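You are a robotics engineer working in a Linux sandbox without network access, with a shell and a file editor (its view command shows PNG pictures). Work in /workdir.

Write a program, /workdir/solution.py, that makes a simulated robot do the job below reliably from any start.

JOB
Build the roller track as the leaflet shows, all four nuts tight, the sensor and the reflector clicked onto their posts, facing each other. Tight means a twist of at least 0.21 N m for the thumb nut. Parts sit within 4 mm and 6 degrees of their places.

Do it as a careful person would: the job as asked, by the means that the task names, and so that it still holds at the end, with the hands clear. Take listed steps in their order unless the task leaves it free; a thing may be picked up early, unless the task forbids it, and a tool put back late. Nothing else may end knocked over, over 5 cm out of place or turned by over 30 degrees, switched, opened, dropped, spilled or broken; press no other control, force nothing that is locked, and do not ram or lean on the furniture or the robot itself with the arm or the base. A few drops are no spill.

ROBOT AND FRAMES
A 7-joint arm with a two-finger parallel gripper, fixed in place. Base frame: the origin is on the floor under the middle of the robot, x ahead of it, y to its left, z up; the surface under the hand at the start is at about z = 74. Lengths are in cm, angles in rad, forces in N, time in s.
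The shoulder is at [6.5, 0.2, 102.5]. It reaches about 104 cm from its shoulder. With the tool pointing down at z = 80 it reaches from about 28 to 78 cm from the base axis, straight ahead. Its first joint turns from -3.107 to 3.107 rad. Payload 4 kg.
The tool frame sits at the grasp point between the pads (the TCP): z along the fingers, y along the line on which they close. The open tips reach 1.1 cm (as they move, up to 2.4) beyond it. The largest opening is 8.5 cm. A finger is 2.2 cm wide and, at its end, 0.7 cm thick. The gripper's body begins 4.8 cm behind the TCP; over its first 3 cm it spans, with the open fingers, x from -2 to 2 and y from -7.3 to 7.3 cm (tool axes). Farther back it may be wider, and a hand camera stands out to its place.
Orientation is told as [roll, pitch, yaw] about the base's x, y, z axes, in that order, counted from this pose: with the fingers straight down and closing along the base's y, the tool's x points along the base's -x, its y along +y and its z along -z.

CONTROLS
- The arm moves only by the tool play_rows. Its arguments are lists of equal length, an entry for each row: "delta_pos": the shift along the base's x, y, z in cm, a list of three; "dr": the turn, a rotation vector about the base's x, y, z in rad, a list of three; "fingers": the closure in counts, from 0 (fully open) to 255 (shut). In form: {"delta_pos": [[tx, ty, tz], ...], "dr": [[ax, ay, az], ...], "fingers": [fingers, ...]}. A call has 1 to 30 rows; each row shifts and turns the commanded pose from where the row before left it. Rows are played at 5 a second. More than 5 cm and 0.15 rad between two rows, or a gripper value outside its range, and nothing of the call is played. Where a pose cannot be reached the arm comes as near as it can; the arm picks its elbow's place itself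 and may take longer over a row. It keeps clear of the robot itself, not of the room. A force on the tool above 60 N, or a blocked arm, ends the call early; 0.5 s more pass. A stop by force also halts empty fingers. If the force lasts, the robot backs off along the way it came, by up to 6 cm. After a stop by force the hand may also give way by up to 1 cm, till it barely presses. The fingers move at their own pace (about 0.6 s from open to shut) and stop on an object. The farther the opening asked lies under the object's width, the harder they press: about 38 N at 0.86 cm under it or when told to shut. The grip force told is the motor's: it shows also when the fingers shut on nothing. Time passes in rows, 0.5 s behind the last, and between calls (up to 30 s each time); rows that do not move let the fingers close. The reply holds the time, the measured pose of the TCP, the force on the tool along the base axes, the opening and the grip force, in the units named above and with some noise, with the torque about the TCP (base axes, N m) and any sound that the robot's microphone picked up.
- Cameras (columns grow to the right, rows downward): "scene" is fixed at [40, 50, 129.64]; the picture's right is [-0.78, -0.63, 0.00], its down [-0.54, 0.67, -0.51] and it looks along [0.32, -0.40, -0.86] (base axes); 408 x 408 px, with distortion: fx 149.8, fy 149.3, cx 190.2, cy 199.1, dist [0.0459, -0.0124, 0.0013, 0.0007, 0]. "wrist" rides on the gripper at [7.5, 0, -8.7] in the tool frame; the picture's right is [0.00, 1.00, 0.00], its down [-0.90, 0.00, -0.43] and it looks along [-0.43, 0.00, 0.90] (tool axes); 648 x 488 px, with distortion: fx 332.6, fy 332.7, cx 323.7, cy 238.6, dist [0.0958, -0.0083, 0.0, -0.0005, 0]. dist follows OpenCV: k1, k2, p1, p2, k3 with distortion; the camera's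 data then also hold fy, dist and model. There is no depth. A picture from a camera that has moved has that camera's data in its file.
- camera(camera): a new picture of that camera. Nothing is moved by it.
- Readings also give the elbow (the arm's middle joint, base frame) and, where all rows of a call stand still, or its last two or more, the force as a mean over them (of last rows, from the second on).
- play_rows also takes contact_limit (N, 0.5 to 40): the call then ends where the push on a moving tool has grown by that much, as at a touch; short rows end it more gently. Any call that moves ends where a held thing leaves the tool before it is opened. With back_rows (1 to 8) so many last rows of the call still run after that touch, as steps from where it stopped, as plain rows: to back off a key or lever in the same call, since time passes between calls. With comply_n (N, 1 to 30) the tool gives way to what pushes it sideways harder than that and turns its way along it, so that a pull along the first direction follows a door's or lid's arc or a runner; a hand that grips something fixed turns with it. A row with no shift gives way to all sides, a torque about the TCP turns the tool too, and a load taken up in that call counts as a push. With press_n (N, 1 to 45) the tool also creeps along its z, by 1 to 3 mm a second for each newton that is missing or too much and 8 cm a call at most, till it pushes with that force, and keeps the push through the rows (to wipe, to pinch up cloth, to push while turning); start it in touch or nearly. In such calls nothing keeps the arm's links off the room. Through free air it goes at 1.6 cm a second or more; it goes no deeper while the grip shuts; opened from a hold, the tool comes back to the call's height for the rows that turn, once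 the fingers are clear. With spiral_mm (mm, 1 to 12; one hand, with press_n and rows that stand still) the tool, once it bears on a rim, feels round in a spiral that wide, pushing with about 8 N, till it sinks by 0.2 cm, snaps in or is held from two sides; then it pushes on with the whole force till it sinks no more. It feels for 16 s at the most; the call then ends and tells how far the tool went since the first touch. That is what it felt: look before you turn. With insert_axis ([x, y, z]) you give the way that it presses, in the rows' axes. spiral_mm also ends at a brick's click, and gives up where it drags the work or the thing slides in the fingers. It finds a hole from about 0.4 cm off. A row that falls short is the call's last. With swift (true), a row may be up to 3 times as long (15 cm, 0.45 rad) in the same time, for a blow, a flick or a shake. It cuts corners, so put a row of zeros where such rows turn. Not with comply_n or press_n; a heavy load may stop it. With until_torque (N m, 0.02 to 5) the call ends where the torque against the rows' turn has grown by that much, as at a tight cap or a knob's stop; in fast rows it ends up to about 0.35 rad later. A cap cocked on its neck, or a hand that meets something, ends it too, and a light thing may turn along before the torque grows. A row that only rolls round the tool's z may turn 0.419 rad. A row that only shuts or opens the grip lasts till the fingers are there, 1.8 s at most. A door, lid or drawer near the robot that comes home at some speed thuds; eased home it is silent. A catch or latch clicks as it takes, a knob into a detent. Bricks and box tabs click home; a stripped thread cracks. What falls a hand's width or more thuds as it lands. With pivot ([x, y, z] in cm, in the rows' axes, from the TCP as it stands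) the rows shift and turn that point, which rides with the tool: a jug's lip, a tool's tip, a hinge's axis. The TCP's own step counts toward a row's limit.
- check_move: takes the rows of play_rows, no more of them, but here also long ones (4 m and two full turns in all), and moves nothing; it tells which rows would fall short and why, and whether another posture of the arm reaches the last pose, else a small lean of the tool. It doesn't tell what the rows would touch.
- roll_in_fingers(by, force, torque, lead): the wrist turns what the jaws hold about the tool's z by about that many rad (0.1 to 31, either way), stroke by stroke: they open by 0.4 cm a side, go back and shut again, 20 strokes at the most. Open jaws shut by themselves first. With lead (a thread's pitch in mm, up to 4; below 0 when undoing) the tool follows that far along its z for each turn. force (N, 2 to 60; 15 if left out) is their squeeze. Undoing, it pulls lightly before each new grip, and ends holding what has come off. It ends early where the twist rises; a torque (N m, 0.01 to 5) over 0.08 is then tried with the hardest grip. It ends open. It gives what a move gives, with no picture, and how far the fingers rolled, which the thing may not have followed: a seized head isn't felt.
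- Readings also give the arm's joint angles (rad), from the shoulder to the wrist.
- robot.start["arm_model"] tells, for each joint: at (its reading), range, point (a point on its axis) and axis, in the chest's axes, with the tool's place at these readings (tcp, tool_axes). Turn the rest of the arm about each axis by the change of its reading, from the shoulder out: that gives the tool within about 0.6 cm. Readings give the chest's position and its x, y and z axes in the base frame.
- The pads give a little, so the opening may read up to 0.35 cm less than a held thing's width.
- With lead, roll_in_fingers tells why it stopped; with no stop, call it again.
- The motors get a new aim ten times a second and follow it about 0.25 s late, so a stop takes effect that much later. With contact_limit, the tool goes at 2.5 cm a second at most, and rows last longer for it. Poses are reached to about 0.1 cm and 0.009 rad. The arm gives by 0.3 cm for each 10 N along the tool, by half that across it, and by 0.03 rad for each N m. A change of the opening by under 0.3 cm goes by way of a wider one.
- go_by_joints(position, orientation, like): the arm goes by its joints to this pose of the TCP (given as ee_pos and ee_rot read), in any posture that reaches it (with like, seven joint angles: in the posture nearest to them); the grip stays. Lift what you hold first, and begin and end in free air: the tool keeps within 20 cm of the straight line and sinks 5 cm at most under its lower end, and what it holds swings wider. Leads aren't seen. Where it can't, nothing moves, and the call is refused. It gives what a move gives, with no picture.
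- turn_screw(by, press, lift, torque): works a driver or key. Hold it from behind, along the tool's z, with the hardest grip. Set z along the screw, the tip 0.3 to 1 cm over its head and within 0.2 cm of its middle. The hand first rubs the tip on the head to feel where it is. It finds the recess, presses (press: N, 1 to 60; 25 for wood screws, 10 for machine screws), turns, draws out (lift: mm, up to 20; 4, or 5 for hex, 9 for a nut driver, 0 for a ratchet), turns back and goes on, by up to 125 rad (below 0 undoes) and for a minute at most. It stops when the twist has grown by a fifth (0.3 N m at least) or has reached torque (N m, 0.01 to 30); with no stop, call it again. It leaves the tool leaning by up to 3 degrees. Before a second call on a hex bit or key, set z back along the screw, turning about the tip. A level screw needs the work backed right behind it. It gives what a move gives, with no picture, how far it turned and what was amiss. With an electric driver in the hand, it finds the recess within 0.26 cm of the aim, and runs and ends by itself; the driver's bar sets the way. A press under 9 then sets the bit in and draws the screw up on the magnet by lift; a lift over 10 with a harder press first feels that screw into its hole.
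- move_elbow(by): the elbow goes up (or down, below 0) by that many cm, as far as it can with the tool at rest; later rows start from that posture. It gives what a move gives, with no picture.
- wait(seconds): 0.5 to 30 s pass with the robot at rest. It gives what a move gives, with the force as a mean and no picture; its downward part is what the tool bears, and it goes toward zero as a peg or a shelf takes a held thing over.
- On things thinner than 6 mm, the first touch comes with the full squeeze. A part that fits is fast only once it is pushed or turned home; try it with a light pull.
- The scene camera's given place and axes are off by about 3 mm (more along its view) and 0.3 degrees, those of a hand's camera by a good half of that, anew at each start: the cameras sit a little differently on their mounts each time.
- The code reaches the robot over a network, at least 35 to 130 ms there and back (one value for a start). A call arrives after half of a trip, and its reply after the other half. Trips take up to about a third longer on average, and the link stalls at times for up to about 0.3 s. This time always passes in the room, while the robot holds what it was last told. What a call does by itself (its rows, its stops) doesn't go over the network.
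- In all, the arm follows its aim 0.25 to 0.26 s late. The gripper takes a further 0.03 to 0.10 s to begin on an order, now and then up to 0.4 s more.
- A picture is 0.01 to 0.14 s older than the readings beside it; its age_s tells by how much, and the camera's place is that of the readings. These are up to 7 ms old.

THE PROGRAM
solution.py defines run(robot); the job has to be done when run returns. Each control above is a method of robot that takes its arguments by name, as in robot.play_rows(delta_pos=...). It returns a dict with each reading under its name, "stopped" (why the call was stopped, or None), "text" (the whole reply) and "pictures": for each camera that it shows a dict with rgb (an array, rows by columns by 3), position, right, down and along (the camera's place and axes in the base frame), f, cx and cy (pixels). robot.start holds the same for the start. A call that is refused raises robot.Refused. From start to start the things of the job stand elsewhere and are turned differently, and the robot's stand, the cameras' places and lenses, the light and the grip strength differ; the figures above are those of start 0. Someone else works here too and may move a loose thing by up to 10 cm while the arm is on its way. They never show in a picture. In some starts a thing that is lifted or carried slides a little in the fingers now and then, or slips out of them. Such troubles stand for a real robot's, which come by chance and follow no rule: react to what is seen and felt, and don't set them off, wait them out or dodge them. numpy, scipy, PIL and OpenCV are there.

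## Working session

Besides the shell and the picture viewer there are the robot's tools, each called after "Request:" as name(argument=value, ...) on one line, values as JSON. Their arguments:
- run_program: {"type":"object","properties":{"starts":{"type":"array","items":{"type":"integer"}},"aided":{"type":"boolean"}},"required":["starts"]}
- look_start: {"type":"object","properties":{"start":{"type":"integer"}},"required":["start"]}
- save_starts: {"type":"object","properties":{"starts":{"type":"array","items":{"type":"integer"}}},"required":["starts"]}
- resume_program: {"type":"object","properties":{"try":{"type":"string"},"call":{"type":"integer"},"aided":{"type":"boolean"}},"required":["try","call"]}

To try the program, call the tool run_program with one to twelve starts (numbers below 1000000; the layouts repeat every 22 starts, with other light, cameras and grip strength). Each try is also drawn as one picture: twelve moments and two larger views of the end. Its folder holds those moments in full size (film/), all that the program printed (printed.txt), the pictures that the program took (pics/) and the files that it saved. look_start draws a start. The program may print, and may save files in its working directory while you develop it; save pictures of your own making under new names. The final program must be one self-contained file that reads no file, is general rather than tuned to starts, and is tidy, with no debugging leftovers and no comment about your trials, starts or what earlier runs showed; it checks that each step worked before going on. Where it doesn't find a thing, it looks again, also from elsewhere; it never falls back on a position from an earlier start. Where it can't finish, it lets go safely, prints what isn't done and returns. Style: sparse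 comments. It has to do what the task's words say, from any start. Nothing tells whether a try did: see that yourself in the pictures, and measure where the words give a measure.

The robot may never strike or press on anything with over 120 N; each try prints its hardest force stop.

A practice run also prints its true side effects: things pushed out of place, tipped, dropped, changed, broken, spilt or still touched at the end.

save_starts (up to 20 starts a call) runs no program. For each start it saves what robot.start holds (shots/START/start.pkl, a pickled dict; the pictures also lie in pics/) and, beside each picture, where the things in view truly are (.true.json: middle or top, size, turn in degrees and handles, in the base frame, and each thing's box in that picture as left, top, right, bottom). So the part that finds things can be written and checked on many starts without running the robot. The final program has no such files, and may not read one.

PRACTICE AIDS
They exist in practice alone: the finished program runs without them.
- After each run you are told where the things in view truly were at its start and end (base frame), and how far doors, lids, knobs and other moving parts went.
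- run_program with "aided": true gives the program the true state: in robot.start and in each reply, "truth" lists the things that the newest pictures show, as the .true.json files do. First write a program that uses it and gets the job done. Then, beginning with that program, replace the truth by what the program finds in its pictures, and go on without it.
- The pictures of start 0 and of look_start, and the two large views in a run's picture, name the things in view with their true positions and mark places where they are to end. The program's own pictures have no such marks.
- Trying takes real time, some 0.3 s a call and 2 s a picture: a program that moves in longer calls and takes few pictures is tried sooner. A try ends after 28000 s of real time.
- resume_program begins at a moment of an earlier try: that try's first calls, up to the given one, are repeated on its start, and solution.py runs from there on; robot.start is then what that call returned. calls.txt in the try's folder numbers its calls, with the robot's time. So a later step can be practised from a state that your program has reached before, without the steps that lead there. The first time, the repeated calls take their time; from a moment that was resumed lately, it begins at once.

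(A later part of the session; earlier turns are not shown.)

Request:
run_program(starts=[115,118,122,123,124,125,126,127,128,129,130,131], aided=true)

```text
start 115: the program ran to its end; ended at 1913 s after 574 calls; force stops 0; side effects: none; picture: runs/024_start115/film.png
truly, at the start (base frame, cm): track frame middle [67.8, 1.9, 78.4], turned -91.0 degrees; steel roller middle [45.3, -15.1, 75.2], turned 92.0 degrees; steel roller middle [56.9, -25.5, 76.4], turned -93.0 degrees; steel roller middle [67.9, -26.1, 76.4], turned -93.0 degrees; steel roller middle [72.8, -36.1, 76.0], turned 87.0 degrees; brake roller middle [62.4, -25.8, 76.4], turned -93.0 degrees; steel roller middle [78.9, -26.7, 76.4], turned -93.0 degrees; guide rail middle [56.0, 23.2, 75.1], turned 5.0 degrees; guide rail middle [59.9, 28.3, 75.1], turned 0.0 degrees; end stop middle [45.3, 5.3, 76.7], turned 24.0 degrees; thumb nut middle [49.7, 43.4, 74.9], turned -144.0 degrees; thumb nut middle [47.1, 37.5, 74.9], turned 139.0 degrees; thumb nut middle [64.5, 34.9, 74.9], turned -65.0 degrees; thumb nut middle [78.7, 29.6, 74.9], turned 85.0 degrees; light sensor middle [76.0, 23.2, 76.1], turned -127.0 degrees; reflector middle [50.0, 52.8, 76.1], turned 131.0 degrees
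truly, at the end (base frame, cm): track frame middle [66.4, 1.9, 78.4], turned -91.0 degrees; steel roller middle [66.4, 15.8, 78.8], turned 179.0 degrees; steel roller middle [66.4, 10.8, 78.8], turned -1.0 degrees; steel roller middle [66.5, 5.8, 78.8], turned -1.0 degrees; steel roller middle [66.2, 0.7, 78.8], turned 179.0 degrees; brake roller middle [66.4, -4.3, 78.8], turned -1.0 degrees; steel roller middle [66.2, -9.3, 78.8], turned -1.0 degrees; guide rail middle [57.4, 3.5, 80.5], turned -91.0 degrees; guide rail middle [75.4, 3.3, 80.5], turned 89.0 degrees; end stop middle [66.0, -12.5, 79.7], turned 89.0 degrees; thumb nut middle [57.1, -6.6, 82.5], turned 6.0 degrees; light sensor middle [76.0, 23.2, 76.1], turned -127.0 degrees; reflector middle [54.0, 1.5, 82.9], turned -92.0 degrees
reflector: the arm falls short of its goal
reflector: no reflector is in sight
reflector: no reflector is in sight
reflector: no reflector is in sight
reflector: no reflector is in sight
reflector: no reflector is in sight
reflector: no reflector is in sight
reflector: no reflector is in sight
gave up on reflector
Not done: reflector, sensor

start 118: the program ran to its end; ended at 1618 s after 464 calls; force stops 0; side effects: none; picture: runs/024_start118/film.png
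truly, at the start (base frame, cm): track frame middle [58.5, 20.0, 78.4], turned -90.0 degrees; steel roller middle [34.5, -19.7, 75.2], turned 94.0 degrees; steel roller middle [43.8, -12.5, 76.4], turned -91.0 degrees; steel roller middle [54.8, -12.7, 76.4], turned -91.0 degrees; steel roller middle [60.3, -12.8, 76.4], turned -91.0 degrees; brake roller middle [49.3, -12.6, 76.4], turned -91.0 degrees; steel roller middle [75.3, 3.4, 75.2], turned -88.0 degrees; guide rail middle [56.8, 40.6, 75.1], turned -2.0 degrees; guide rail middle [71.5, 55.4, 75.1], turned -18.0 degrees; end stop middle [41.9, 18.4, 76.7], turned -174.0 degrees; thumb nut middle [39.6, 46.2, 74.9], turned -87.0 degrees; thumb nut middle [59.4, 69.2, 74.9], turned 88.0 degrees; thumb nut middle [44.5, 48.5, 74.9], turned -46.0 degrees; thumb nut middle [48.3, 72.0, 74.9], turned -98.0 degrees; light sensor middle [48.3, 55.9, 76.1], turned 12.0 degrees; reflector middle [39.7, 61.6, 76.1], turned 157.0 degrees
truly, at the end (base frame, cm): track frame middle [58.5, 20.0, 78.4], turned -90.0 degrees; steel roller middle [58.6, 8.9, 78.8], turned 180.0 degrees; steel roller middle [58.6, 28.9, 78.8], turned 0.0 degrees; steel roller middle [58.6, 23.9, 78.8], turned 0.0 degrees; steel roller middle [58.5, 18.9, 78.8], turned 0.0 degrees; brake roller middle [58.7, 13.9, 78.8], turned 0.0 degrees; steel roller middle [58.6, 33.9, 78.8], turned -180.0 degrees; guide rail middle [67.5, 21.4, 80.5], turned -90.0 degrees; guide rail middle [49.4, 21.5, 80.5], turned 90.0 degrees; end stop middle [58.5, 5.6, 79.7], turned 90.0 degrees; thumb nut middle [67.6, 31.4, 82.5], turned -148.0 degrees; thumb nut middle [49.4, 11.4, 82.5], turned -36.0 degrees; thumb nut middle [67.6, 11.4, 82.5], turned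 -105.0 degrees; thumb nut middle [49.4, 31.4, 82.5], turned -164.0 degrees; light sensor middle [71.2, 19.4, 82.9], turned -89.0 degrees; reflector middle [46.1, 19.4, 82.9], turned -90.0 degrees
rail 2: the guide rail slipped out of the fingers
The roller track is built.

start 122: the program ran to its end; ended at 1509 s after 385 calls; force stops 0; side effects: none; picture: runs/024_start122/film.png
truly, at the start (base frame, cm): track frame middle [52.7, -1.5, 78.4], turned 99.0 degrees; steel roller middle [35.7, -34.0, 76.4], turned -98.0 degrees; steel roller middle [41.2, -34.8, 76.4], turned -98.0 degrees; steel roller middle [73.0, -33.2, 75.2], turned -80.0 degrees; steel roller middle [57.5, -37.2, 76.4], turned -98.0 degrees; brake roller middle [46.6, -35.6, 76.4], turned -98.0 degrees; steel roller middle [63.0, -38.0, 76.4], turned -98.0 degrees; guide rail middle [40.5, 37.2, 75.1], turned -82.0 degrees; guide rail middle [65.6, 30.3, 75.1], turned 8.0 degrees; end stop middle [32.4, 8.3, 76.7], turned -1.0 degrees; thumb nut middle [63.9, 20.3, 74.9], turned 53.0 degrees; thumb nut middle [32.3, 21.2, 74.9], turned -15.0 degrees; thumb nut middle [58.5, 48.0, 74.9], turned -74.0 degrees; thumb nut middle [49.9, 45.6, 74.9], turned 80.0 degrees; light sensor middle [49.1, 37.3, 76.1], turned -84.0 degrees; reflector middle [61.8, 37.0, 76.1], turned -16.0 degrees
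truly, at the end (base frame, cm): track frame middle [52.7, -1.5, 78.4], turned 99.0 degrees; steel roller middle [54.8, -15.2, 78.8], turned 9.0 degrees; steel roller middle [54.2, -10.2, 78.8], turned 8.0 degrees; steel roller middle [51.0, 9.6, 78.8], turned 9.0 degrees; steel roller middle [53.4, -5.3, 78.8], turned 9.0 degrees; brake roller middle [51.8, 4.6, 78.8], turned 9.0 degrees; steel roller middle [52.7, -0.3, 78.8], turned 9.0 degrees; guide rail middle [61.9, -1.4, 80.5], turned 98.0 degrees; guide rail middle [43.9, -4.1, 80.5], turned -81.0 degrees; end stop middle [50.3, 12.8, 79.7], turned -81.0 degrees; thumb nut middle [63.4, -11.4, 82.5], turned -19.0 degrees; thumb nut middle [42.4, 5.7, 82.5], turned -89.0 degrees; thumb nut middle [60.4, 8.4, 82.5], turned -143.0 degrees; thumb nut middle [45.4, -14.1, 82.5], turned -29.0 degrees; light sensor middle [40.0, -2.8, 82.9], turned 99.0 degrees; reflector middle [64.9, 1.0, 82.9], turned 99.0 degrees
The roller track is built.

start 123: the program ran to its end; ended at 1631 s after 475 calls; force stops 0; side effects: none; picture: runs/024_start123/film.png
truly, at the start (base frame, cm): track frame middle [69.7, 1.8, 78.4], turned -92.0 degrees; steel roller middle [49.8, -31.2, 76.4], turned -99.0 degrees; steel roller middle [55.2, -32.0, 76.4], turned -99.0 degrees; steel roller middle [66.1, -33.7, 76.4], turned -99.0 degrees; steel roller middle [71.5, -34.6, 76.4], turned -99.0 degrees; brake roller middle [60.7, -32.9, 76.4], turned -99.0 degrees; steel roller middle [84.7, -39.1, 75.2], turned 101.0 degrees; guide rail middle [63.5, 22.0, 75.1], turned -1.0 degrees; guide rail middle [73.7, 26.8, 75.1], turned -178.0 degrees; end stop middle [51.0, -6.7, 76.7], turned -172.0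 degrees; thumb nut middle [54.4, 43.4, 74.9], turned 37.0 degrees; thumb nut middle [63.8, 55.2, 74.9], turned -77.0 degrees; thumb nut middle [49.9, 8.0, 74.9], turned 130.0 degrees; thumb nut middle [63.4, 41.9, 74.9], turned -163.0 degrees; light sensor middle [55.2, 35.5, 76.1], turned 49.0 degrees; reflector middle [48.2, 30.7, 76.1], turned -119.0 degrees
truly, at the end (base frame, cm): track frame middle [66.4, 1.7, 78.4], turned -91.0 degrees; steel roller middle [66.6, 15.6, 78.8], turned -1.0 degrees; steel roller middle [66.5, 10.6, 78.8], turned -1.0 degrees; steel roller middle [66.2, 5.6, 78.8], turned -1.0 degrees; steel roller middle [66.4, 0.6, 78.8], turned -1.0 degrees; brake roller middle [66.2, -4.4, 78.8], turned -1.0 degrees; steel roller middle [66.3, -9.5, 78.8], turned 180.0 degrees; guide rail middle [57.3, 3.2, 80.5], turned 89.0 degrees; guide rail middle [75.5, 2.9, 80.5], turned -91.0 degrees; end stop middle [66.4, -12.7, 79.7], turned -91.0 degrees; thumb nut middle [75.6, 13.0, 82.5], turned -29.0 degrees; thumb nut middle [57.2, -6.8, 82.5], turned -158.0 degrees; thumb nut middle [75.4, -7.0, 82.5], turned 100.0 degrees; thumb nut middle [57.4, 13.2, 82.5], turned 140.0 degrees; light sensor middle [79.1, 0.9, 82.9], turned -90.0 degrees; reflector middle [53.9, 1.2, 82.9], turned -91.0 degrees
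The roller track is built.

start 124: the program ran to its end; ended at 1835 s after 494 calls; force stops 0; side effects: none; picture: runs/024_start124/film.png
truly, at the start (base frame, cm): track frame middle [60.2, 6.4, 78.4], turned -97.0 degrees; steel roller middle [40.7, -26.5, 76.4], turned -90.0 degrees; steel roller middle [35.5, -25.3, 75.2], turned -87.0 degrees; steel roller middle [57.2, -26.5, 76.4], turned -90.0 degrees; steel roller middle [62.7, -26.5, 76.4], turned -90.0 degrees; brake roller middle [73.1, -33.2, 75.2], turned 95.0 degrees; steel roller middle [68.2, -26.5, 76.4], turned -90.0 degrees; guide rail middle [75.0, 47.4, 75.1], turned 0.0 degrees; guide rail middle [53.8, 59.6, 75.1], turned -7.0 degrees; end stop middle [41.0, 4.6, 76.7], turned 3.0 degrees; thumb nut middle [51.3, 40.1, 74.9], turned -16.0 degrees; thumb nut middle [36.1, 31.5, 74.9], turned -39.0 degrees; thumb nut middle [53.6, 28.2, 74.9], turned -154.0 degrees; thumb nut middle [80.0, 30.8, 74.9], turned 90.0 degrees; light sensor middle [38.0, 37.5, 76.1], turned 166.0 degrees; reflector middle [48.1, 51.1, 76.1], turned -122.0 degrees
truly, at the end (base frame, cm): track frame middle [60.2, 6.4, 78.4], turned -97.0 degrees; steel roller middle [61.8, 20.2, 78.8], turned -7.0 degrees; steel roller middle [61.4, 15.3, 78.8], turned -7.0 degrees; steel roller middle [60.7, 10.2, 78.8], turned -7.0 degrees; steel roller middle [59.8, 5.3, 78.8], turned -7.0 degrees; brake roller middle [59.5, 0.3, 78.8], turned 173.0 degrees; steel roller middle [58.7, -4.6, 78.8], turned -7.0 degrees; guide rail middle [51.4, 8.8, 80.5], turned -97.0 degrees; guide rail middle [69.3, 6.8, 80.5], turned -97.0 degrees; end stop middle [58.4, -7.9, 79.7], turned -97.0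 degrees; thumb nut middle [68.2, -3.2, 82.5], turned -91.0 degrees; thumb nut middle [70.5, 16.7, 82.5], turned -107.0 degrees; thumb nut middle [52.5, 18.8, 82.5], turned 137.0 degrees; thumb nut middle [50.1, -1.1, 82.5], turned 22.0 degrees; light sensor middle [72.8, 4.3, 82.9], turned -97.0 degrees; reflector middle [47.8, 7.3, 82.9], turned -97.0 degrees
nut 2: the thumb nut is not where it was
The roller track is built.

start 125: the program ran to its end; ended at 1522 s after 416 calls; force stops 0; side effects: none; picture: runs/024_start125/film.png
truly, at the start (base frame, cm): track frame middle [55.0, 9.7, 78.4], turned -81.0 degrees; steel roller middle [30.5, -25.3, 75.2], turned -86.0 degrees; steel roller middle [41.2, -21.5, 76.4], turned -90.0 degrees; steel roller middle [52.2, -21.5, 76.4], turned -90.0 degrees; steel roller middle [57.7, -21.5, 76.4], turned -90.0 degrees; brake roller middle [46.7, -21.5, 76.4], turned -90.0 degrees; steel roller middle [72.0, -23.8, 75.2], turned 115.0 degrees; guide rail middle [47.9, 32.7, 75.1], turned -4.0 degrees; guide rail middle [56.2, 52.1, 75.1], turned 179.0 degrees; end stop middle [32.2, -3.7, 76.7], turned 10.0 degrees; thumb nut middle [55.2, 47.3, 74.9], turned 109.0 degrees; thumb nut middle [48.2, 63.2, 74.9], turned -143.0 degrees; thumb nut middle [32.9, 43.2, 74.9], turned 110.0 degrees; thumb nut middle [61.4, 39.8, 74.9], turned 131.0 degrees; light sensor middle [38.6, 43.9, 76.1], turned -126.0 degrees; reflector middle [35.8, 58.4, 76.1], turned 168.0 degrees
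truly, at the end (base frame, cm): track frame middle [55.0, 9.7, 78.4], turned -81.0 degrees; steel roller middle [56.7, -1.3, 78.8], turned 9.0 degrees; steel roller middle [53.7, 18.5, 78.8], turned 9.0 degrees; steel roller middle [54.5, 13.6, 78.8], turned 9.0 degrees; steel roller middle [55.0, 8.6, 78.8], turned 9.0 degrees; brake roller middle [56.0, 3.7, 78.8], turned 9.0 degrees; steel roller middle [52.7, 23.4, 78.8], turned -171.0 degrees; guide rail middle [63.7, 12.5, 80.5], turned 99.0 degrees; guide rail middle [45.9, 9.6, 80.5], turned -81.0 degrees; end stop middle [57.3, -4.5, 79.7], turned 99.0 degrees; thumb nut middle [62.1, 22.4, 82.5], turned 52.0 degrees; thumb nut middle [47.4, -0.2, 82.5], turned 114.0 degrees; thumb nut middle [44.2, 19.5, 82.5], turned 62.0 degrees; thumb nut middle [65.3, 2.7, 82.5], turned 86.0 degrees; light sensor middle [67.7, 11.2, 82.9], turned -81.0 degrees; reflector middle [42.8, 7.2, 82.9], turned -81.0 degrees
The roller track is built.

start 126: the program ran to its end; ended at 1853 s after 423 calls; force stops 0; side effects: none; picture: runs/024_start126/film.png
truly, at the start (base frame, cm): track frame middle [56.6, -3.8, 78.4], turned -93.0 degrees; steel roller middle [33.2, -31.0, 76.4], turned -95.0 degrees; steel roller middle [38.6, -31.6, 76.4], turned -95.0 degrees; steel roller middle [49.6, -32.6, 76.4], turned -95.0 degrees; steel roller middle [55.1, -33.1, 76.4], turned -95.0 degrees; brake roller middle [44.1, -32.1, 76.4], turned -95.0 degrees; steel roller middle [70.5, -33.7, 75.2], turned -24.0 degrees; guide rail middle [44.4, 22.8, 75.1], turned -6.0 degrees; guide rail middle [50.8, 29.8, 75.1], turned 5.0 degrees; end stop middle [35.8, 1.1, 76.7], turned 161.0 degrees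; thumb nut middle [65.6, 43.4, 74.9], turned 139.0 degrees; thumb nut middle [46.5, 16.6, 74.9], turned -168.0 degrees; light sensor middle [45.0, 49.1, 76.1], turned 98.0 degrees; reflector middle [53.7, 40.1, 76.1], turned 18.0 degrees
truly, at the end (base frame, cm): track frame middle [56.6, -3.8, 78.4], turned -93.0 degrees; steel roller middle [57.1, 10.1, 78.8], turned -3.0 degrees; steel roller middle [56.9, 5.2, 78.8], turned -3.0 degrees; steel roller middle [56.9, 0.1, 78.8], turned -2.0 degrees; steel roller middle [56.6, -5.0, 78.8], turned -3.0 degrees; brake roller middle [56.5, -9.9, 78.8], turned -3.0 degrees; steel roller middle [56.2, -15.0, 78.8], turned -3.0 degrees; guide rail middle [47.5, -1.9, 80.5], turned 88.0 degrees; guide rail middle [65.8, -2.7, 80.5], turned 87.0 degrees; end stop middle [56.0, -18.1, 79.7], turned 87.0 degrees; thumb nut middle [47.1, -12.0, 82.5], turned 58.0 degrees; thumb nut middle [65.3, -12.8, 82.5], turned 179.0 degrees; thumb nut middle [66.2, 7.2, 82.5], turned -33.0 degrees; thumb nut middle [48.0, 8.0, 82.5], turned 67.0 degrees; light sensor middle [69.3, -5.0, 82.9], turned -92.0 degrees; reflector middle [44.2, -3.8, 82.9], turned -93.0 degrees
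The roller track is built.

start 127: the program ran to its end; ended at 1743 s after 512 calls; force stops 0; side effects: none; picture: runs/024_start127/film.png
truly, at the start (base frame, cm): track frame middle [52.8, 14.8, 78.4], turned -83.0 degrees; steel roller middle [30.3, -5.4, 75.2], turned -96.0 degrees; steel roller middle [42.7, -20.7, 76.4], turned -74.0 degrees; steel roller middle [53.3, -17.8, 76.4], turned -74.0 degrees; steel roller middle [58.6, -16.3, 76.4], turned -74.0 degrees; brake roller middle [48.0, -19.2, 76.4], turned -74.0 degrees; steel roller middle [63.9, -14.8, 76.4], turned -74.0 degrees; guide rail middle [50.2, 38.4, 75.1], turned 1.0 degrees; guide rail middle [46.7, 43.9, 75.1], turned 0.0 degrees; end stop middle [34.0, 23.2, 76.7], turned -6.0 degrees; thumb nut middle [54.2, 59.8, 74.9], turned -135.0 degrees; thumb nut middle [65.0, 49.2, 74.9], turned 158.0 degrees; thumb nut middle [46.4, 60.0, 74.9], turned 70.0 degrees; thumb nut middle [33.9, 48.7, 74.9], turned 38.0 degrees; light sensor middle [31.7, 36.4, 76.1], turned -91.0 degrees; reflector middle [68.7, 41.6, 76.1], turned 92.0 degrees
truly, at the end (base frame, cm): track frame middle [52.8, 14.8, 78.4], turned -83.0 degrees; steel roller middle [54.0, 3.8, 78.8], turned 7.0 degrees; steel roller middle [51.1, 28.6, 78.8], turned 7.0 degrees; steel roller middle [51.8, 23.7, 78.8], turned 7.0 degrees; steel roller middle [52.4, 18.7, 78.8], turned 7.0 degrees; brake roller middle [53.5, 8.8, 78.8], turned 7.0 degrees; steel roller middle [53.0, 13.8, 78.8], turned 7.0 degrees; guide rail middle [43.6, 15.3, 80.5], turned 97.0 degrees; guide rail middle [61.7, 17.2, 80.5], turned 97.0 degrees; end stop middle [54.4, 0.6, 79.7], turned -83.0 degrees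; thumb nut middle [44.7, 5.2, 82.5], turned 152.0 degrees; thumb nut middle [42.4, 25.1, 82.5], turned 110.0 degrees; thumb nut middle [62.8, 7.4, 82.5], turned -19.0 degrees; thumb nut middle [60.5, 27.2, 82.5], turned -36.0 degrees; light sensor middle [65.5, 15.7, 82.9], turned -84.0 degrees; reflector middle [40.5, 12.8, 82.9], turned -83.0 degrees
nut 3: the thumb nut is not where it was
The roller track is built.

start 128: the program ran to its end; ended at 1468 s after 404 calls; force stops 0; side effects: none; picture: runs/024_start128/film.png
truly, at the start (base frame, cm): track frame middle [54.6, 5.0, 78.4], turned -90.0 degrees; steel roller middle [39.9, -34.2, 76.4], turned -78.0 degrees; steel roller middle [45.3, -33.1, 76.4], turned -78.0 degrees; steel roller middle [56.0, -30.8, 76.4], turned -78.0 degrees; steel roller middle [61.4, -29.7, 76.4], turned -78.0 degrees; brake roller middle [50.6, -31.9, 76.4], turned -78.0 degrees; steel roller middle [74.5, -23.8, 75.2], turned -170.0 degrees; guide rail middle [47.2, 27.1, 75.1], turned 1.0 degrees; guide rail middle [47.8, 34.4, 75.1], turned -1.0 degrees; end stop middle [34.4, -0.2, 76.7], turned 180.0 degrees; thumb nut middle [38.2, 42.9, 74.9], turned -36.0 degrees; thumb nut middle [52.9, 39.3, 74.9], turned -116.0 degrees; thumb nut middle [68.9, 42.8, 74.9], turned 11.0 degrees; light sensor middle [33.7, 51.2, 76.1], turned 177.0 degrees; reflector middle [69.4, 26.8, 76.1], turned -152.0 degrees
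truly, at the end (base frame, cm): track frame middle [54.6, 5.0, 78.4], turned -90.0 degrees; steel roller middle [54.7, 13.9, 78.8], turned 0.0 degrees; steel roller middle [54.6, 18.9, 78.8], turned 0.0 degrees; steel roller middle [54.8, 8.9, 78.8], turned 0.0 degrees; steel roller middle [54.7, 3.9, 78.8], turned 0.0 degrees; brake roller middle [54.6, -1.1, 78.8], turned 0.0 degrees; steel roller middle [54.8, -6.1, 78.8], turned -180.0 degrees; guide rail middle [63.6, 6.6, 80.5], turned 90.0 degrees; guide rail middle [45.5, 6.5, 80.5], turned 91.0 degrees; end stop middle [54.8, -9.4, 79.7], turned -90.0 degrees; thumb nut middle [63.7, -3.6, 82.5], turned -131.0 degrees; thumb nut middle [63.6, 16.4, 82.5], turned -178.0 degrees; thumb nut middle [45.4, 16.4, 82.5], turned -36.0 degrees; thumb nut middle [45.5, -3.6, 82.5], turned 11.0 degrees; light sensor middle [67.3, 4.5, 82.9], turned -90.0 degrees; reflector middle [42.2, 4.3, 82.9], turned -90.0 degrees
The roller track is built.

start 129: the program ran to its end; ended at 1722 s after 469 calls; force stops 0; side effects: none; picture: runs/024_start129/film.png
truly, at the start (base frame, cm): track frame middle [55.1, -3.0, 78.4], turned -88.0 degrees; steel roller middle [40.6, -37.1, 76.4], turned -81.0 degrees; steel roller middle [46.1, -36.3, 76.4], turned -81.0 degrees; steel roller middle [56.9, -34.5, 76.4], turned -81.0 degrees; steel roller middle [62.4, -33.7, 76.4], turned -81.0 degrees; brake roller middle [51.5, -35.4, 76.4], turned -81.0 degrees; steel roller middle [76.1, -33.9, 75.2], turned 60.0 degrees; guide rail middle [59.7, 18.3, 75.1], turned 0.0 degrees; guide rail middle [50.1, 28.9, 75.1], turned 2.0 degrees; end stop middle [37.0, -4.6, 76.7], turned -171.0 degrees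; thumb nut middle [56.5, 41.5, 74.9], turned 23.0 degrees; thumb nut middle [71.1, 24.2, 74.9], turned -155.0 degrees; thumb nut middle [78.5, 37.5, 74.9], turned 67.0 degrees; thumb nut middle [53.8, 48.7, 74.9], turned -105.0 degrees; light sensor middle [73.0, 11.6, 76.1], turned 128.0 degrees; reflector middle [47.1, 41.4, 76.1], turned -45.0 degrees
truly, at the end (base frame, cm): track frame middle [55.1, -3.0, 78.4], turned -88.0 degrees; steel roller middle [54.7, 10.9, 78.8], turned 2.0 degrees; steel roller middle [54.6, 6.0, 78.8], turned 2.0 degrees; steel roller middle [55.2, 0.9, 78.8], turned 2.0 degrees; steel roller middle [55.0, -4.1, 78.8], turned 2.0 degrees; brake roller middle [55.4, -9.1, 78.8], turned 2.0 degrees; steel roller middle [55.4, -14.1, 78.8], turned 2.0 degrees; guide rail middle [46.0, -1.9, 80.5], turned 92.0 degrees; guide rail middle [64.1, -1.3, 80.5], turned 92.0 degrees; end stop middle [55.7, -17.3, 79.7], turned -88.0 degrees; thumb nut middle [45.6, 8.1, 82.5], turned -49.0 degrees; thumb nut middle [64.5, -11.2, 82.5], turned 139.0 degrees; thumb nut middle [46.4, -11.9, 82.5], turned -27.0 degrees; thumb nut middle [63.8, 8.8, 82.5], turned -177.0 degrees; light sensor middle [67.9, -3.1, 82.9], turned -88.0 degrees; reflector middle [42.8, -4.0, 82.9], turned -88.0 degrees
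The roller track is built.

start 130: the program ran to its end; ended at 1797 s after 525 calls; force stops 0; side effects: none; picture: runs/024_start130/film.png
truly, at the start (base frame, cm): track frame middle [53.5, 10.0, 78.4], turned -90.0 degrees; steel roller middle [34.4, -4.8, 75.2], turned 73.0 degrees; steel roller middle [45.8, -27.7, 76.4], turned -83.0 degrees; steel roller middle [56.7, -26.3, 76.4], turned -83.0 degrees; steel roller middle [62.2, -25.6, 76.4], turned -83.0 degrees; brake roller middle [51.2, -27.0, 76.4], turned -83.0 degrees; steel roller middle [72.9, -25.2, 75.2], turned 81.0 degrees; guide rail middle [52.2, 30.8, 75.1], turned 179.0 degrees; guide rail middle [52.7, 43.0, 75.1], turned 0.0 degrees; end stop middle [32.7, 35.2, 76.7], turned -10.0 degrees; thumb nut middle [36.4, 7.8, 74.9], turned 114.0 degrees; thumb nut middle [53.7, 51.1, 74.9], turned 160.0 degrees; thumb nut middle [72.4, 51.8, 74.9], turned 71.0 degrees; thumb nut middle [37.8, 61.2, 74.9], turned -61.0 degrees; light sensor middle [41.4, 53.4, 76.1], turned -53.0 degrees; reflector middle [47.7, 51.6, 76.1], turned 149.0 degrees
truly, at the end (base frame, cm): track frame middle [53.5, 10.0, 78.4], turned -90.0 degrees; steel roller middle [53.4, -1.2, 78.8], turned 0.0 degrees; steel roller middle [53.4, 23.8, 78.8], turned 0.0 degrees; steel roller middle [53.4, 18.9, 78.8], turned 0.0 degrees; steel roller middle [53.4, 13.8, 78.8], turned 0.0 degrees; brake roller middle [53.6, 3.8, 78.8], turned 0.0 degrees; steel roller middle [53.3, 8.8, 78.8], turned 180.0 degrees; guide rail middle [44.4, 11.4, 80.5], turned -89.0 degrees; guide rail middle [62.5, 11.5, 80.5], turned 90.0 degrees; end stop middle [53.6, -4.4, 79.7], turned -90.0 degrees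; thumb nut middle [62.6, 21.4, 82.5], turned 83.0 degrees; thumb nut middle [44.4, 21.4, 82.5], turned 121.0 degrees; thumb nut middle [44.4, 1.4, 82.5], turned -15.0 degrees; thumb nut middle [62.6, 1.4, 82.5], turned -154.0 degrees; light sensor middle [66.2, 9.4, 82.9], turned -90.0 degrees; reflector middle [41.1, 9.4, 82.9], turned -90.0 degrees
rail 1: the guide rail slipped out of the fingers
rail 2: the guide rail slipped out of the fingers
reflector: the reflector slipped out of the fingers
reflector: the reflector slipped out of the fingers
The roller track is built.

start 131: the program ran to its end; ended at 1882 s after 560 calls; force stops 0; side effects: none; picture: runs/024_start131/film.png
truly, at the start (base frame, cm): track frame middle [60.5, 22.1, 78.4], turned -90.0 degrees; steel roller middle [50.8, -12.3, 76.4], turned -95.0 degrees; steel roller middle [56.2, -12.8, 76.4], turned -95.0 degrees; steel roller middle [67.2, -13.9, 76.4], turned -95.0 degrees; steel roller middle [72.7, -14.4, 76.4], turned -95.0 degrees; brake roller middle [61.7, -13.4, 76.4], turned -95.0 degrees; steel roller middle [83.7, -15.2, 75.2], turned 64.0 degrees; guide rail middle [53.5, 42.0, 75.1], turned -1.0 degrees; guide rail middle [62.6, 46.8, 75.1], turned -178.0 degrees; end stop middle [37.2, 18.4, 76.7], turned -8.0 degrees; thumb nut middle [43.5, 56.5, 74.9], turned -66.0 degrees; thumb nut middle [58.9, 60.0, 74.9], turned -67.0 degrees; thumb nut middle [36.6, 58.0, 74.9], turned -9.0 degrees; thumb nut middle [68.0, 60.4, 74.9], turned -110.0 degrees; light sensor middle [43.1, 62.0, 76.1], turned 116.0 degrees; reflector middle [45.0, 48.1, 76.1], turned 97.0 degrees
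truly, at the end (base frame, cm): track frame middle [60.5, 22.1, 78.4], turned -90.0 degrees; steel roller middle [60.6, 36.1, 78.8], turned 0.0 degrees; steel roller middle [60.5, 31.1, 78.8], turned 0.0 degrees; steel roller middle [60.4, 26.0, 78.8], turned 0.0 degrees; steel roller middle [60.4, 21.0, 78.8], turned 0.0 degrees; brake roller middle [60.5, 16.1, 78.8], turned 0.0 degrees; steel roller middle [60.5, 11.0, 78.8], turned 0.0 degrees; guide rail middle [51.5, 23.6, 80.5], turned -90.0 degrees; guide rail middle [69.4, 23.6, 80.5], turned -90.0 degrees; end stop middle [60.5, 7.7, 79.7], turned -90.0 degrees; thumb nut middle [69.5, 13.5, 82.5], turned -144.0 degrees; thumb nut middle [51.4, 33.6, 82.5], turned -109.0 degrees; thumb nut middle [69.6, 33.5, 82.5], turned -70.0 degrees; thumb nut middle [51.3, 13.6, 82.5], turned 166.0 degrees; light sensor middle [39.5, 63.3, 75.4], turned 55.0 degrees; reflector middle [48.0, 21.6, 82.9], turned -90.0 degrees
sensor: the light sensor slipped out of the fingers
sensor: the fingers missed the light sensor
sensor: no way was found to grip the light sensor
sensor: the light sensor is not where it was
sensor: the fingers missed the light sensor
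sensor: no way was found to grip the light sensor
sensor: the fingers missed the light sensor
sensor: no way was found to grip the light sensor
gave up on sensor
Not done: sensor
```

```bash
cd /workdir; python tools/summ.py "024*" -q | cut -c1-260; grep -n "======== nut 4" runs/024_start115/log.txt; awk '/======== nut 4/{f=1} f' runs/024_start115/log.txt | head -60 | cut -c1-330
```

```text
## 024_start115
  232 roller 2  i.63 p.61 c0.4 g.72 a.35 t t ok 0.32 f.60 f.60 s.55
  412 end stop  i.90 p.84 c0.1 g.82 a.51 t t ok 0.39 f.66 f.65 s.95
  rest i.91 p.88 c2.9 g.77 a.46 t SP[-0.04,-0.08,-1.25]snap ok 0.0 
    1568.5 !! travel the arm falls short of its goal
      SURVEY 
    1598.8 !! mount no reflector is in sight
      F.29 SURVEY 
    1668.1 !! mount no reflector is in sight
      SURVEY 
    1707.5 !! mount no reflector is in sight
      SURVEY 
    1750.4 !! mount no reflector is in sight
      F.29 SURVEY 
    1818.4 !! mount no reflector is in sight
      SURVEY 
    1857.2 !! mount no reflector is in sight
      SURVEY 
    1898.7 !! mount no reflector is in sight
     
## 024_start118
  438 rail 2    i.89 p.81 c8.6 g.79 PUT i.91 p.86 
    406.4 !! pick the guide rail slipped out of the fingers
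      i.84 p.86 c1.2 g.70 a.47 t SP[-0.18,-0.11,-3.51] ok -0.02 f.32 f.32 s.94
 1233 nut 3     i.83 p.73 c3.0 g.63(m0.5) PUT i.65 p.45 c0.0 g.68 a.25 t SP[-0.19,-0.22,-0.68] ok 0.67 R15 R15 R8T R0T R1T R0T R0T f.41 f.39 s.78
 1529 nut 4     i.76 p.72 c4.6 g.54(m0.5) PUT i.64 p.28 c0.0 g.64(m0.3) a.36 t SP[-0.31,-0.18,-0.69] ok 0.7 R15 R15 R8T R4 R0T R0T f.34 f.34 s.78
  rest F.32 s.57 s.62 s.65 s.58 s.52 s.49 s.62 s.86 s.70 s.70 s.72 s.68 s.54 s.80 s.66
## 024_start122
  129 roller 1  find_frame.68 SURVEY i.82 p.70 c0.3 g.74 a.46 t t ok -0.02 f.68 f.68 s.49
  rest F.41 s.54 s.59 s.60 s.58 s.51 s.51 s.78 s.73 s.92 s.49 s.66 s.66 s.70 s.81 s.57
## 024_start123
  275 roller 3  i.83 p.79 c0.4 g.77 a.48 t t ok 0.12 f.62 f.62 s.61
  524 rail 2    i.00 p.86 c6.4 g.88 a.38 t ok 0.04 f.32 f.32 s.92
  rest F.42 s.64 s.69 s.77 s.66 s.49 s.55 s.60 s.88 s.74 s.70 s.72 s.68 s.46 s.74 s.67
## 024_start124
  323 end stop  i.94 p.90 c0.1 g.95 a.46 t t t ok 0.02 f.67 f.67 s.98
  740 nut 1     i.66 p.60 c0.0 g.68 a.31 t SP[0.09,-0.13,-0.67] ok 0.62 R15 R15 R8T R0T R1T R0T R4 R2T R0T R0T f.41 f.41 s.79
 1138 nut 2     i.65 p.00 
    748.0 !! pick the thumb nut is not where it was
      i.00 i.65 p.62 c0.0 g.53 a.38 t SP[0.1,-0.11,-0.7] ok 0.58 R15 R15 R8T R4 R0T R4 R0T R4 R0T R0T f.40 f.39 s.69
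 1444 nut 3     i.59 p.34 c0.0 g.66 a.31 t SP[0.03,-0.01,-0.03] ok 0.55 R15 R15 R8T R0T R4 R0T R0T f.38 f.39 s.81
  rest F.28 s.59 s.64 s.69 s.58 s.40 s.56 s.64 s.88 s.73 s.71 s.73 s.69 s.49 s.77 s.60
## 024_start125
  rest F.40 s.65 s.66 s.79 s.69 s.46 s.61 s.67 s.89 s.67 s.72 s.73 s.69 s.53 s.78 s.62
## 024_start126
 1036 nut 2     i.65 p.48 c0.0 g.53 a.44 t SP[-0.02,0.0,-0.05] ok 0.62 R15 R15 R8 R0T R4 R0T R4 R4 R4 R0T R0T f.49 f.49 s.66
 1382 nut 3     i.67 p.45 c0.1 g.64 a.29 t SP[-0.17,0.14,-0.69] ok 0.68 R15 R15 R10T R4 R0T R4 R4 R0T R0T f.31 f.31 s.75
 1756 nut 4     i.69 p.61 c0.6 g.65 a.41 t SP[-0.25,0.2,-0.7] ok 0.69 R15 R15 R10T R0T R1T R2T R0T R4 R0T R0T f.46 f.48 s.75
  rest F.39 s.66 s.63 s.71 s.60 s.45 s.54 s.64 s.91 s.67 s.70 s.71 s.68 s.46 s.75 s.62
## 024_start127
  133 roller 1  find_frame.69 SURVEY i.54 p.61 c0.3 g.86 a.39 t t ok 0.08 f.59 f.59 s.58
  167 roller 2  i.74 p.78 c0.3 g.75 a.35 t t ok 0.04 f.62 f.62 s.56
  204 roller 3  i.70 p.71 c0.4 g.77 a.42 t t ok 0.01 f.63 f.62 s.59
  278 roller 5  i.88 p.77 c0.0 g.75 a.34 t t ok 0.03 f.66 f.66 s.53
  366 end stop  i.98 p.87 c0.0 g.92 a.38 t t t ok 0.09 f.68 f.68 s.00
  404 rail 1    i.00 p.78 c1.5 g.77 a.60 t SP[0.01,-0.34,-3.5] ok 0.07 f.39 f.38 s.85
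  459 rail 2    i.00 p.89 c1.2 g.66 a.48 t SP[-0.21,-0.05,-0.02]? ok 0.08 f.31 f.31 s.87
 1294 nut 3     i.71 p.00 
    977.1 !! pick the thumb nut is not where it was
      i.69 p.55 c2.1 g.52 PUT i.67 p.51 c0.0 g.69 a.29 t SP[-0.4,0.03,-0.7] ok 0.63 R15 R15 R8T R0T R0T f.35 f.39 s.75
 1638 nut 4     i.00 i.68 p.52 c1.5 g.50 PUT i.66 p.50 c0.0 g.63 a.37 t SP[-0.19,0.02,-0.69] ok 0.73 R15 R15 R8T R0T R0T f.38 f.38 s.82
  rest F.37 s.59 s.59 s.67 s.56 s.39 s.57 s.62 s.85 s.69 s.68 s.73 s.69 s.50 s.75 s.63
## 024_start128
  368 rail 2    i.00 p.97 c1.2 g.83 a.52 t SP[-0.17,-0.06,-3.47] ok -0.02 f.32 f.31 s.96
  rest F.38 s.75 s.67 s.74 s.80 s.44 s.61 s.68 s.86 s.69 s.69 s.73 s.69 s.55 s.75 s.61
## 024_start129
  275 roller 5  i.77 p.80 c0.0 g.76 a.52 t t ok -0.01 f.68 f.67 s.57
  356 end stop  i.97 p.85 c1.1 g.76 a.47 t t ok 0.07 f.69 f.69 s.95
  459 rail 2    i.93 p.82 c3.1 g.81 a.50 t SP[-0.31,-0.03,-3.58] SP[0.15,-0.03,-0.07] False 0.85 g.77(m0.7) a.53 t SP[-0.29,0.27,-3.52] ok 0.1 f.27 f.26 s.81
 1033 nut 2     i.69 p.63 c0.0 g.57 a.44 t SP[-0.02,-0.03,-0.06]? ok 0.59 R15 R15 R10T R4 R1T R0T R0T f.45 f.45 s.70
 1635 nut 4     i.80 p.72 c3.0 g.56 PUT i.70 p.67 c0.0 g.70 a.42 t SP[-0.35,0.11,-0.69] ok 0.73 R15 R15 R8T R0T R4 R4 R0T R4 R0T R0T f.47 f.47 s.80
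  rest F.43 s.77 s.70 s.77 s.79 s.35 s.68 s.68 s.91 s.68 s.72 s.73 s.66 s.60 s.72 s.61
## 024_start130
  195 roller 3  i.50 p.55 c0.1 g.78 a.43 t t ok 0.13 f.62 f.61 s.63
  380 rail 1    i.00 p.98 c1.2 
    338.6 !! travel the guide rail slipped out of the fingers
      i.00 i.98 p.93 c1.2 g.71 a.42 t ok 0.12 f.39 f.38 s.79
  429 rail 2    i.99 p.99 c3.0 
    396.3 !! travel the guide rail slipped out of the fingers
      i.96 p.95 c5.0 g.91 a.34 t SP[-0.38,-0.29,-3.55] ok -0.46 f.30 f.28 s.94
 1744 reflector i.82 p.91 c0.1 
    1474.7 !! travel the reflector slipped out of the fingers
      i.49 p.67 c15.1 g.39 PUT i.59 p.85 c4.7 
    1573.6 !! travel the reflector slipped out of the fingers
      F.43 i.00 i.71 p.87 c7.9 g.78 PUT i.97 p.74 c0.1 g.82 a.38 SP[-0.09,0.07,-0.07]snap ok 0.02 f.31 f.31 s.62
  rest F.38 s.71 s.62 s.74 s.71 s.29 s.62 s.64 s.91 s.68 s.71 s.72 s.67 s.62 s.69 s.58
## 024_start131
  128 roller 1  find_frame.68 SURVEY i.81 p.61 c0.4 g.86 a.29 t t ok 0.01 f.56 f.57 s.65
  162 roller 2  i.69 p.64 c0.4 g.82 a.42 t t ok 0.01 f.62 f.63 s.67
  202 roller 3  i.81 p.80 c0.4 g.76 a.36 t t ok -0.03 f.56 f.56 s.67
  240 roller 4  i.78 p.73 c0.1 g.82 a.41 t t ok -0.04 f.60 f.60 s.61
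  rest i.71 p.62 c0.5 
    1478.7 !! travel the light sensor slipped out of the fingers
      i.00 i.50 p.22 
    1566.7 !! pick the fingers missed the light sensor
      F.38 i.52 
    1628.0 !! mount no way was found to grip the light sensor
      i.52 p.20 
    1677.8 !! pick the light sensor is not where it was
      i.57 p.23 
    1725.8 !! pick the fingers missed the light sensor
      F.39 i.44 
    1785.7 !! mount no way was found to grip the light sensor
      i.43 p.41 
    1838.9 !! pick the fingers missed the light sensor
      i.46 
    1875.8 !! mount no way was found to grip the light sensor
     
568: 1510.1 > mount ======== nut 4
 1510.1 > mount ======== nut 4
 1515.5    .412 play_rows [-7.0, 59.47, -5.86, 23]  [50.32, 53.06, 90.03] F [-0.6, -0.4, -0.2] Mz -0.01 w 8.55 j3/7 -0.141 -0.175  
 1515.5   pic 77
 1515.5 > inspect reflector q0.91 [50.01, 52.8, 76.1] yaw 131 err [0.01, 0.0, -0.0] yaw 131.0 tilt 0
 1522.8    .414 play_rows [-0.79, -0.67, -6.47, 30]  [49.25, 52.23, 83.82] F [0.1, 0.3, -0.4] Mz 0.01 w 5.04 j3/7 -0.534 2.07  
 1524.3    .415 play_rows [-0.03, -0.02, -2.03, 4]  [49.01, 52.28, 81.77] F [0.0, 0.1, -0.1] Mz 0.02 w 5.04 j3/7 -0.494 2.077  
 1524.3   pic 78
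 1524.3   fit pick reflector pic [78] q 0.88 [50.07, 52.77, 76.1] moved [-0.06, -0.02, -0.0] [0.0, 0.0, 0.0] err [0.07, -0.03, -0.0] yaw 131.0 tilt 0
 1525.3    .417 play_rows [0.55, 0.05, -0.24, 1]  [49.51, 52.4, 81.54] F [0.3, -0.4, 0.1] Mz -0.01 w 5.04 j3/7 -0.499 2.093  
 1528.3    .418 play_rows [0.05, -0.07, -3.31, 12] {'contact_limit': 4.0} [49.62, 52.27, 78.18] F [0.2, 0.1, -0.1] Mz -0.02 w 5.04 j3/7 -0.415 1.988  
 1529.3    .419 play_rows [0.0, 0.0, 0.0, 1]  [49.67, 52.19, 78.16] F [-0.7, -0.2, -0.7] Mz 0.01 w 3.61 j3/7 -0.415 1.99  
 1530.5    .420 play_rows [0.0, 0.0, 3.0, 3]  [49.76, 52.33, 81.12] F [0.2, 0.1, -0.5] Mz 0.0 w 3.61 j3/7 -0.482 2.07  
 1530.5 > pick cost 2.9 opening 5.0 hold [0.39, -0.0, 2.13] [68.07, 78.23, -0.08, -0.49, 2.98]
 1537.1    .421 play_rows [8.66, -24.89, 8.24, 30]  [58.33, 27.28, 89.18] F [-0.1, -0.2, 0.1] Mz -0.02 w 3.61 j3/7 -0.403 1.349  
 1543.7    .422 play_rows [-3.72, -25.99, 0.0, 30]  [54.89, 1.39, 89.32] F [-0.5, 0.3, -0.7] Mz 0.01 w 3.61 j3/7 0.08 0.014  
 1544.9    .423 play_rows [0.0, 0.0, -1.59, 3]  [54.74, 1.41, 87.86] F [-0.7, 0.2, 0.1] Mz -0.01 w 3.61 j3/7 0.079 0.014  
 1544.9   pic 79
 1544.9   fit gauge reflector pic [79] q 0.77 [54.06, 1.44, 85.8] moved [0.01, -0.08, 0.02] [0.094, -0.001, -0.0] err [-0.04, 0.04, 0.0] yaw -91.0 tilt 1
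 1544.9   fit align frame pic [79] q 0.46 [66.32, 1.91, 74.0] moved [-0.04, -0.12, 0.0] [0.0, 0.0, -0.001] err [-0.08, 0.01, 0.0] yaw -91.0 tilt 0
 1546.1    .425 play_rows [0.06, 0.09, -1.42, 2]  [54.79, 1.43, 86.36] F [-0.2, -0.3, -0.1] Mz 0.02 w 3.61 j3/7 0.082 -0.002  
 1546.9    .426 play_rows [0.01, 0.07, 0.08, 1]  [54.78, 1.5, 86.53] F [0.0, 0.6, -0.6] Mz 0.0 w 3.61 j3/7 0.079 0.007  
 1548.4    .427 play_rows [0.02, 0.0, -1.39, 7] {'contact_limit': 4} [54.76, 1.52, 86.14] F [0.5, 0.5, 0.5] Mz 0.03 w 3.61 j3/7 0.079 0.007 stopped in row 5: TOUCH 
 1552.5    .428 play_rows [0.0, 0.0, 0.0, 1] {'press_n': 20, 'insert_axis': [0, 0, -1], 'spiral_mm': 3} [54.74, 1.46, 84.85] F [-1.7, 0.2, 0.6] Mz -0.09 w 3.61 j3/7 0.079 0.003 stopped in row 1: it sank and bears again, or is held from two sides; the commanded pose is now the measured one {'the tool went since the first touch': 
 1552.5 > click_on True gap 0.0 snap
 1553.5    .429 play_rows [0.0, 0.0, 0.0, 1]  [54.83, 1.51, 84.86] F [0.3, -0.6, 0.6] Mz 0.0 w 4.33 j3/7 0.079 0.003  
 1555.0    .430 play_rows [0.0, 0.0, 4.0, 5]  [54.83, 1.43, 88.87] F [0.6, -0.2, -0.8] Mz -0.02 w 4.33 j3/7 0.079 0.002  
 1556.9    .431 play_rows [4.37, -0.06, 6.7, 7]  [57.89, 1.59, 93.13] F [0.2, -0.9, -0.9] Mz 0.0 w 8.52 j3/7 0.08 -0.01  {'out of reach, approached as far as the arm can': 'row 4 (row 4: joint 6 at its end (1 is at the shoulder); short by 2.7 cm and 0.017 rad)'}
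 1557.7    .432 play_rows [-3.09, -0.06, 15.0, 4]  [57.71, 1.58, 93.52] F [0.1, -0.3, 0.0] Mz 0.0 w 8.52 j3/7 0.003 -0.035  {'out of reach, approached as far as the arm can': 'row 1 (row 1: joint 6 at its end (1 is at the shoulder); short by 3.5 cm and 0.0 rad)'}
 1561.2    .433 go_by_joi   [57.93, 1.54, 111.99] F [-0.5, -0.2, 0.2] Mz 0.01 w 8.52 j3/7 -0.026 -0.003  
 1564.0    .434 play_rows [1.27, -0.17, -16.42, 14]  [59.03, 1.47, 97.33] F [-0.4, 0.5, -0.3] Mz -0.03 w 8.52 j3/7 0.009 -0.026  {'out of reach, approached as far as the arm can': 'row 11 (row 11: joint 6 at its end (1 is at the shoulder); short by 1.6 cm and 0.105 rad)'}
 1565.0    .435 play_rows [-4.69, -0.09, 15.0, 4]  [59.02, 1.43, 97.92] F [0.4, 0.5, 0.4] Mz 0.04 w 8.52 j3/7 0.061 -0.007  {'out of reach, approached as far as the arm can': 'row 1 (row 1: joint 6 at its end (1 is at the shoulder); short by 3.0 cm and 0.017 rad)'}
 1568.5    .436 go_by_joi   [57.94, 1.43, 112.02] F [0.8, 1.1, 0.8] Mz -0.01 w 8.52 j3/7 0.038 0.009  
 1568.5 !! travel the arm falls short of its goal
 1570.0    .437 play_rows [0.0, 0.0, 4.0, 5]  [57.93, 1.47, 115.9] F [-0.2, 0.0, 0.7] Mz 0.0 w 8.52 j3/7 0.04 0.007  
 1574.7    .438 play_rows [-33.68, 42.93, -9.9, 20]  [24.04, 44.26, 105.97] F [-1.1, 0.0, 0.2] Mz -0.01 w 8.52 j3/7 -0.414 -0.141  
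 1574.7   pic 80
 1578.0    .440 play_rows [22.09, -17.92, 0.03, 13]  [46.27, 26.53, 106.1] F [0.4, 0.1, -0.9] Mz 0.0 w 8.52 j3/7 -0.199 -0.065  
 1578.0   pic 81
 1581.3    .442 play_rows [7.72, -27.45, -0.1, 13]  [54.19, -0.69, 106.08] F [-0.4, -0.8, -0.5] Mz 0.02 w 8.52 j3/7 0.023 0.003  
 1581.3   pic 82
 1584.6    .444 play_rows [-9.1, -27.17, -0.08, 13]  [45.21, -28.33, 105.97] F [0.9, 0.5, -0.4] Mz 0.0 w 8.52 j3/7 0.246 0.098  
 1584.6   pic 83
 1587.4    .446 play_rows [13.73, -9.39, 3.03, 10]  [58.77, -37.7, 109.15] F [0.6, 0.4, 0.3] Mz 0.02 w 8.52 j3/7 0.241 0.098  
 1587.4   pic 84
 1591.3    .448 play_rows [12.22, 36.46, -0.15, 15]  [70.99, -1.24, 108.81] F [0.1, 0.6, -0.7] Mz 0.03 w 8.52 j3/7 0.059 0.021  
 1591.3   pic 85
 1595.1    .450 play_rows [-10.65, 36.91, 0.19, 15]  [60.27, 35.68, 109.02] F [0.9, -0.1, -0.2] Mz 0.01 w 8.52 j3/7 -0.119 -0.044  
 1595.1   pic 86
 1598.8    .452 play_rows [-29.56, 24.44, -0.02, 15]  [30.66, 60.21, 109.21] F [1.4, 0.1, -0.2] Mz -0.01 w 8.52 j3/7 -0.286 -0.119  
 1598.8   pic 87
 1598.8 > survey 
          leaflet stand q1.00 [96.05, 6.04, 74.63] yaw -94 
          roller rack q1.00 [65.16, -25.92, 74.0] yaw 87 
          light sensor q0.51 [75.68, 23.4, 76.1] yaw -125 err [-0.06, -0.0, -0.0] yaw -127.0 tilt 0
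 1598.8 !! mount no reflector is in sight
 1613.4    .454 play_rows [0.0, 0.0, 4.0, 5]  [30.65, 60.21, 113.02] F [0.5, -0.6, 0.5] Mz 0.02 w 8.52 j3/7 -0.29 -0.106  
 1620.2    .455 play_rows [31.69, -36.53, -10.35, 30]  [62.63, 23.8, 102.57] F [0.2, -0.8, 1.0] Mz -0.01 w 8.52 j3/7 0.237 -1.428  
 1624.2    .456 play_rows [2.8, -23.34, -5.17, 17]  [65.46, 0.49, 97.4] F [0.0, 0.4, 0.0] Mz 0.03 w 8.52 j3/7 0.485 -2.079  
 1624.2   pic 88
 1628.7    .458 play_rows [2.41, -0.01, 0.1, 19]  [67.65, 0.28, 97.64] F [-0.3, 0.5, 0.5] Mz -0.03 w 8.52 j3/7 0.162 -0.712  
```

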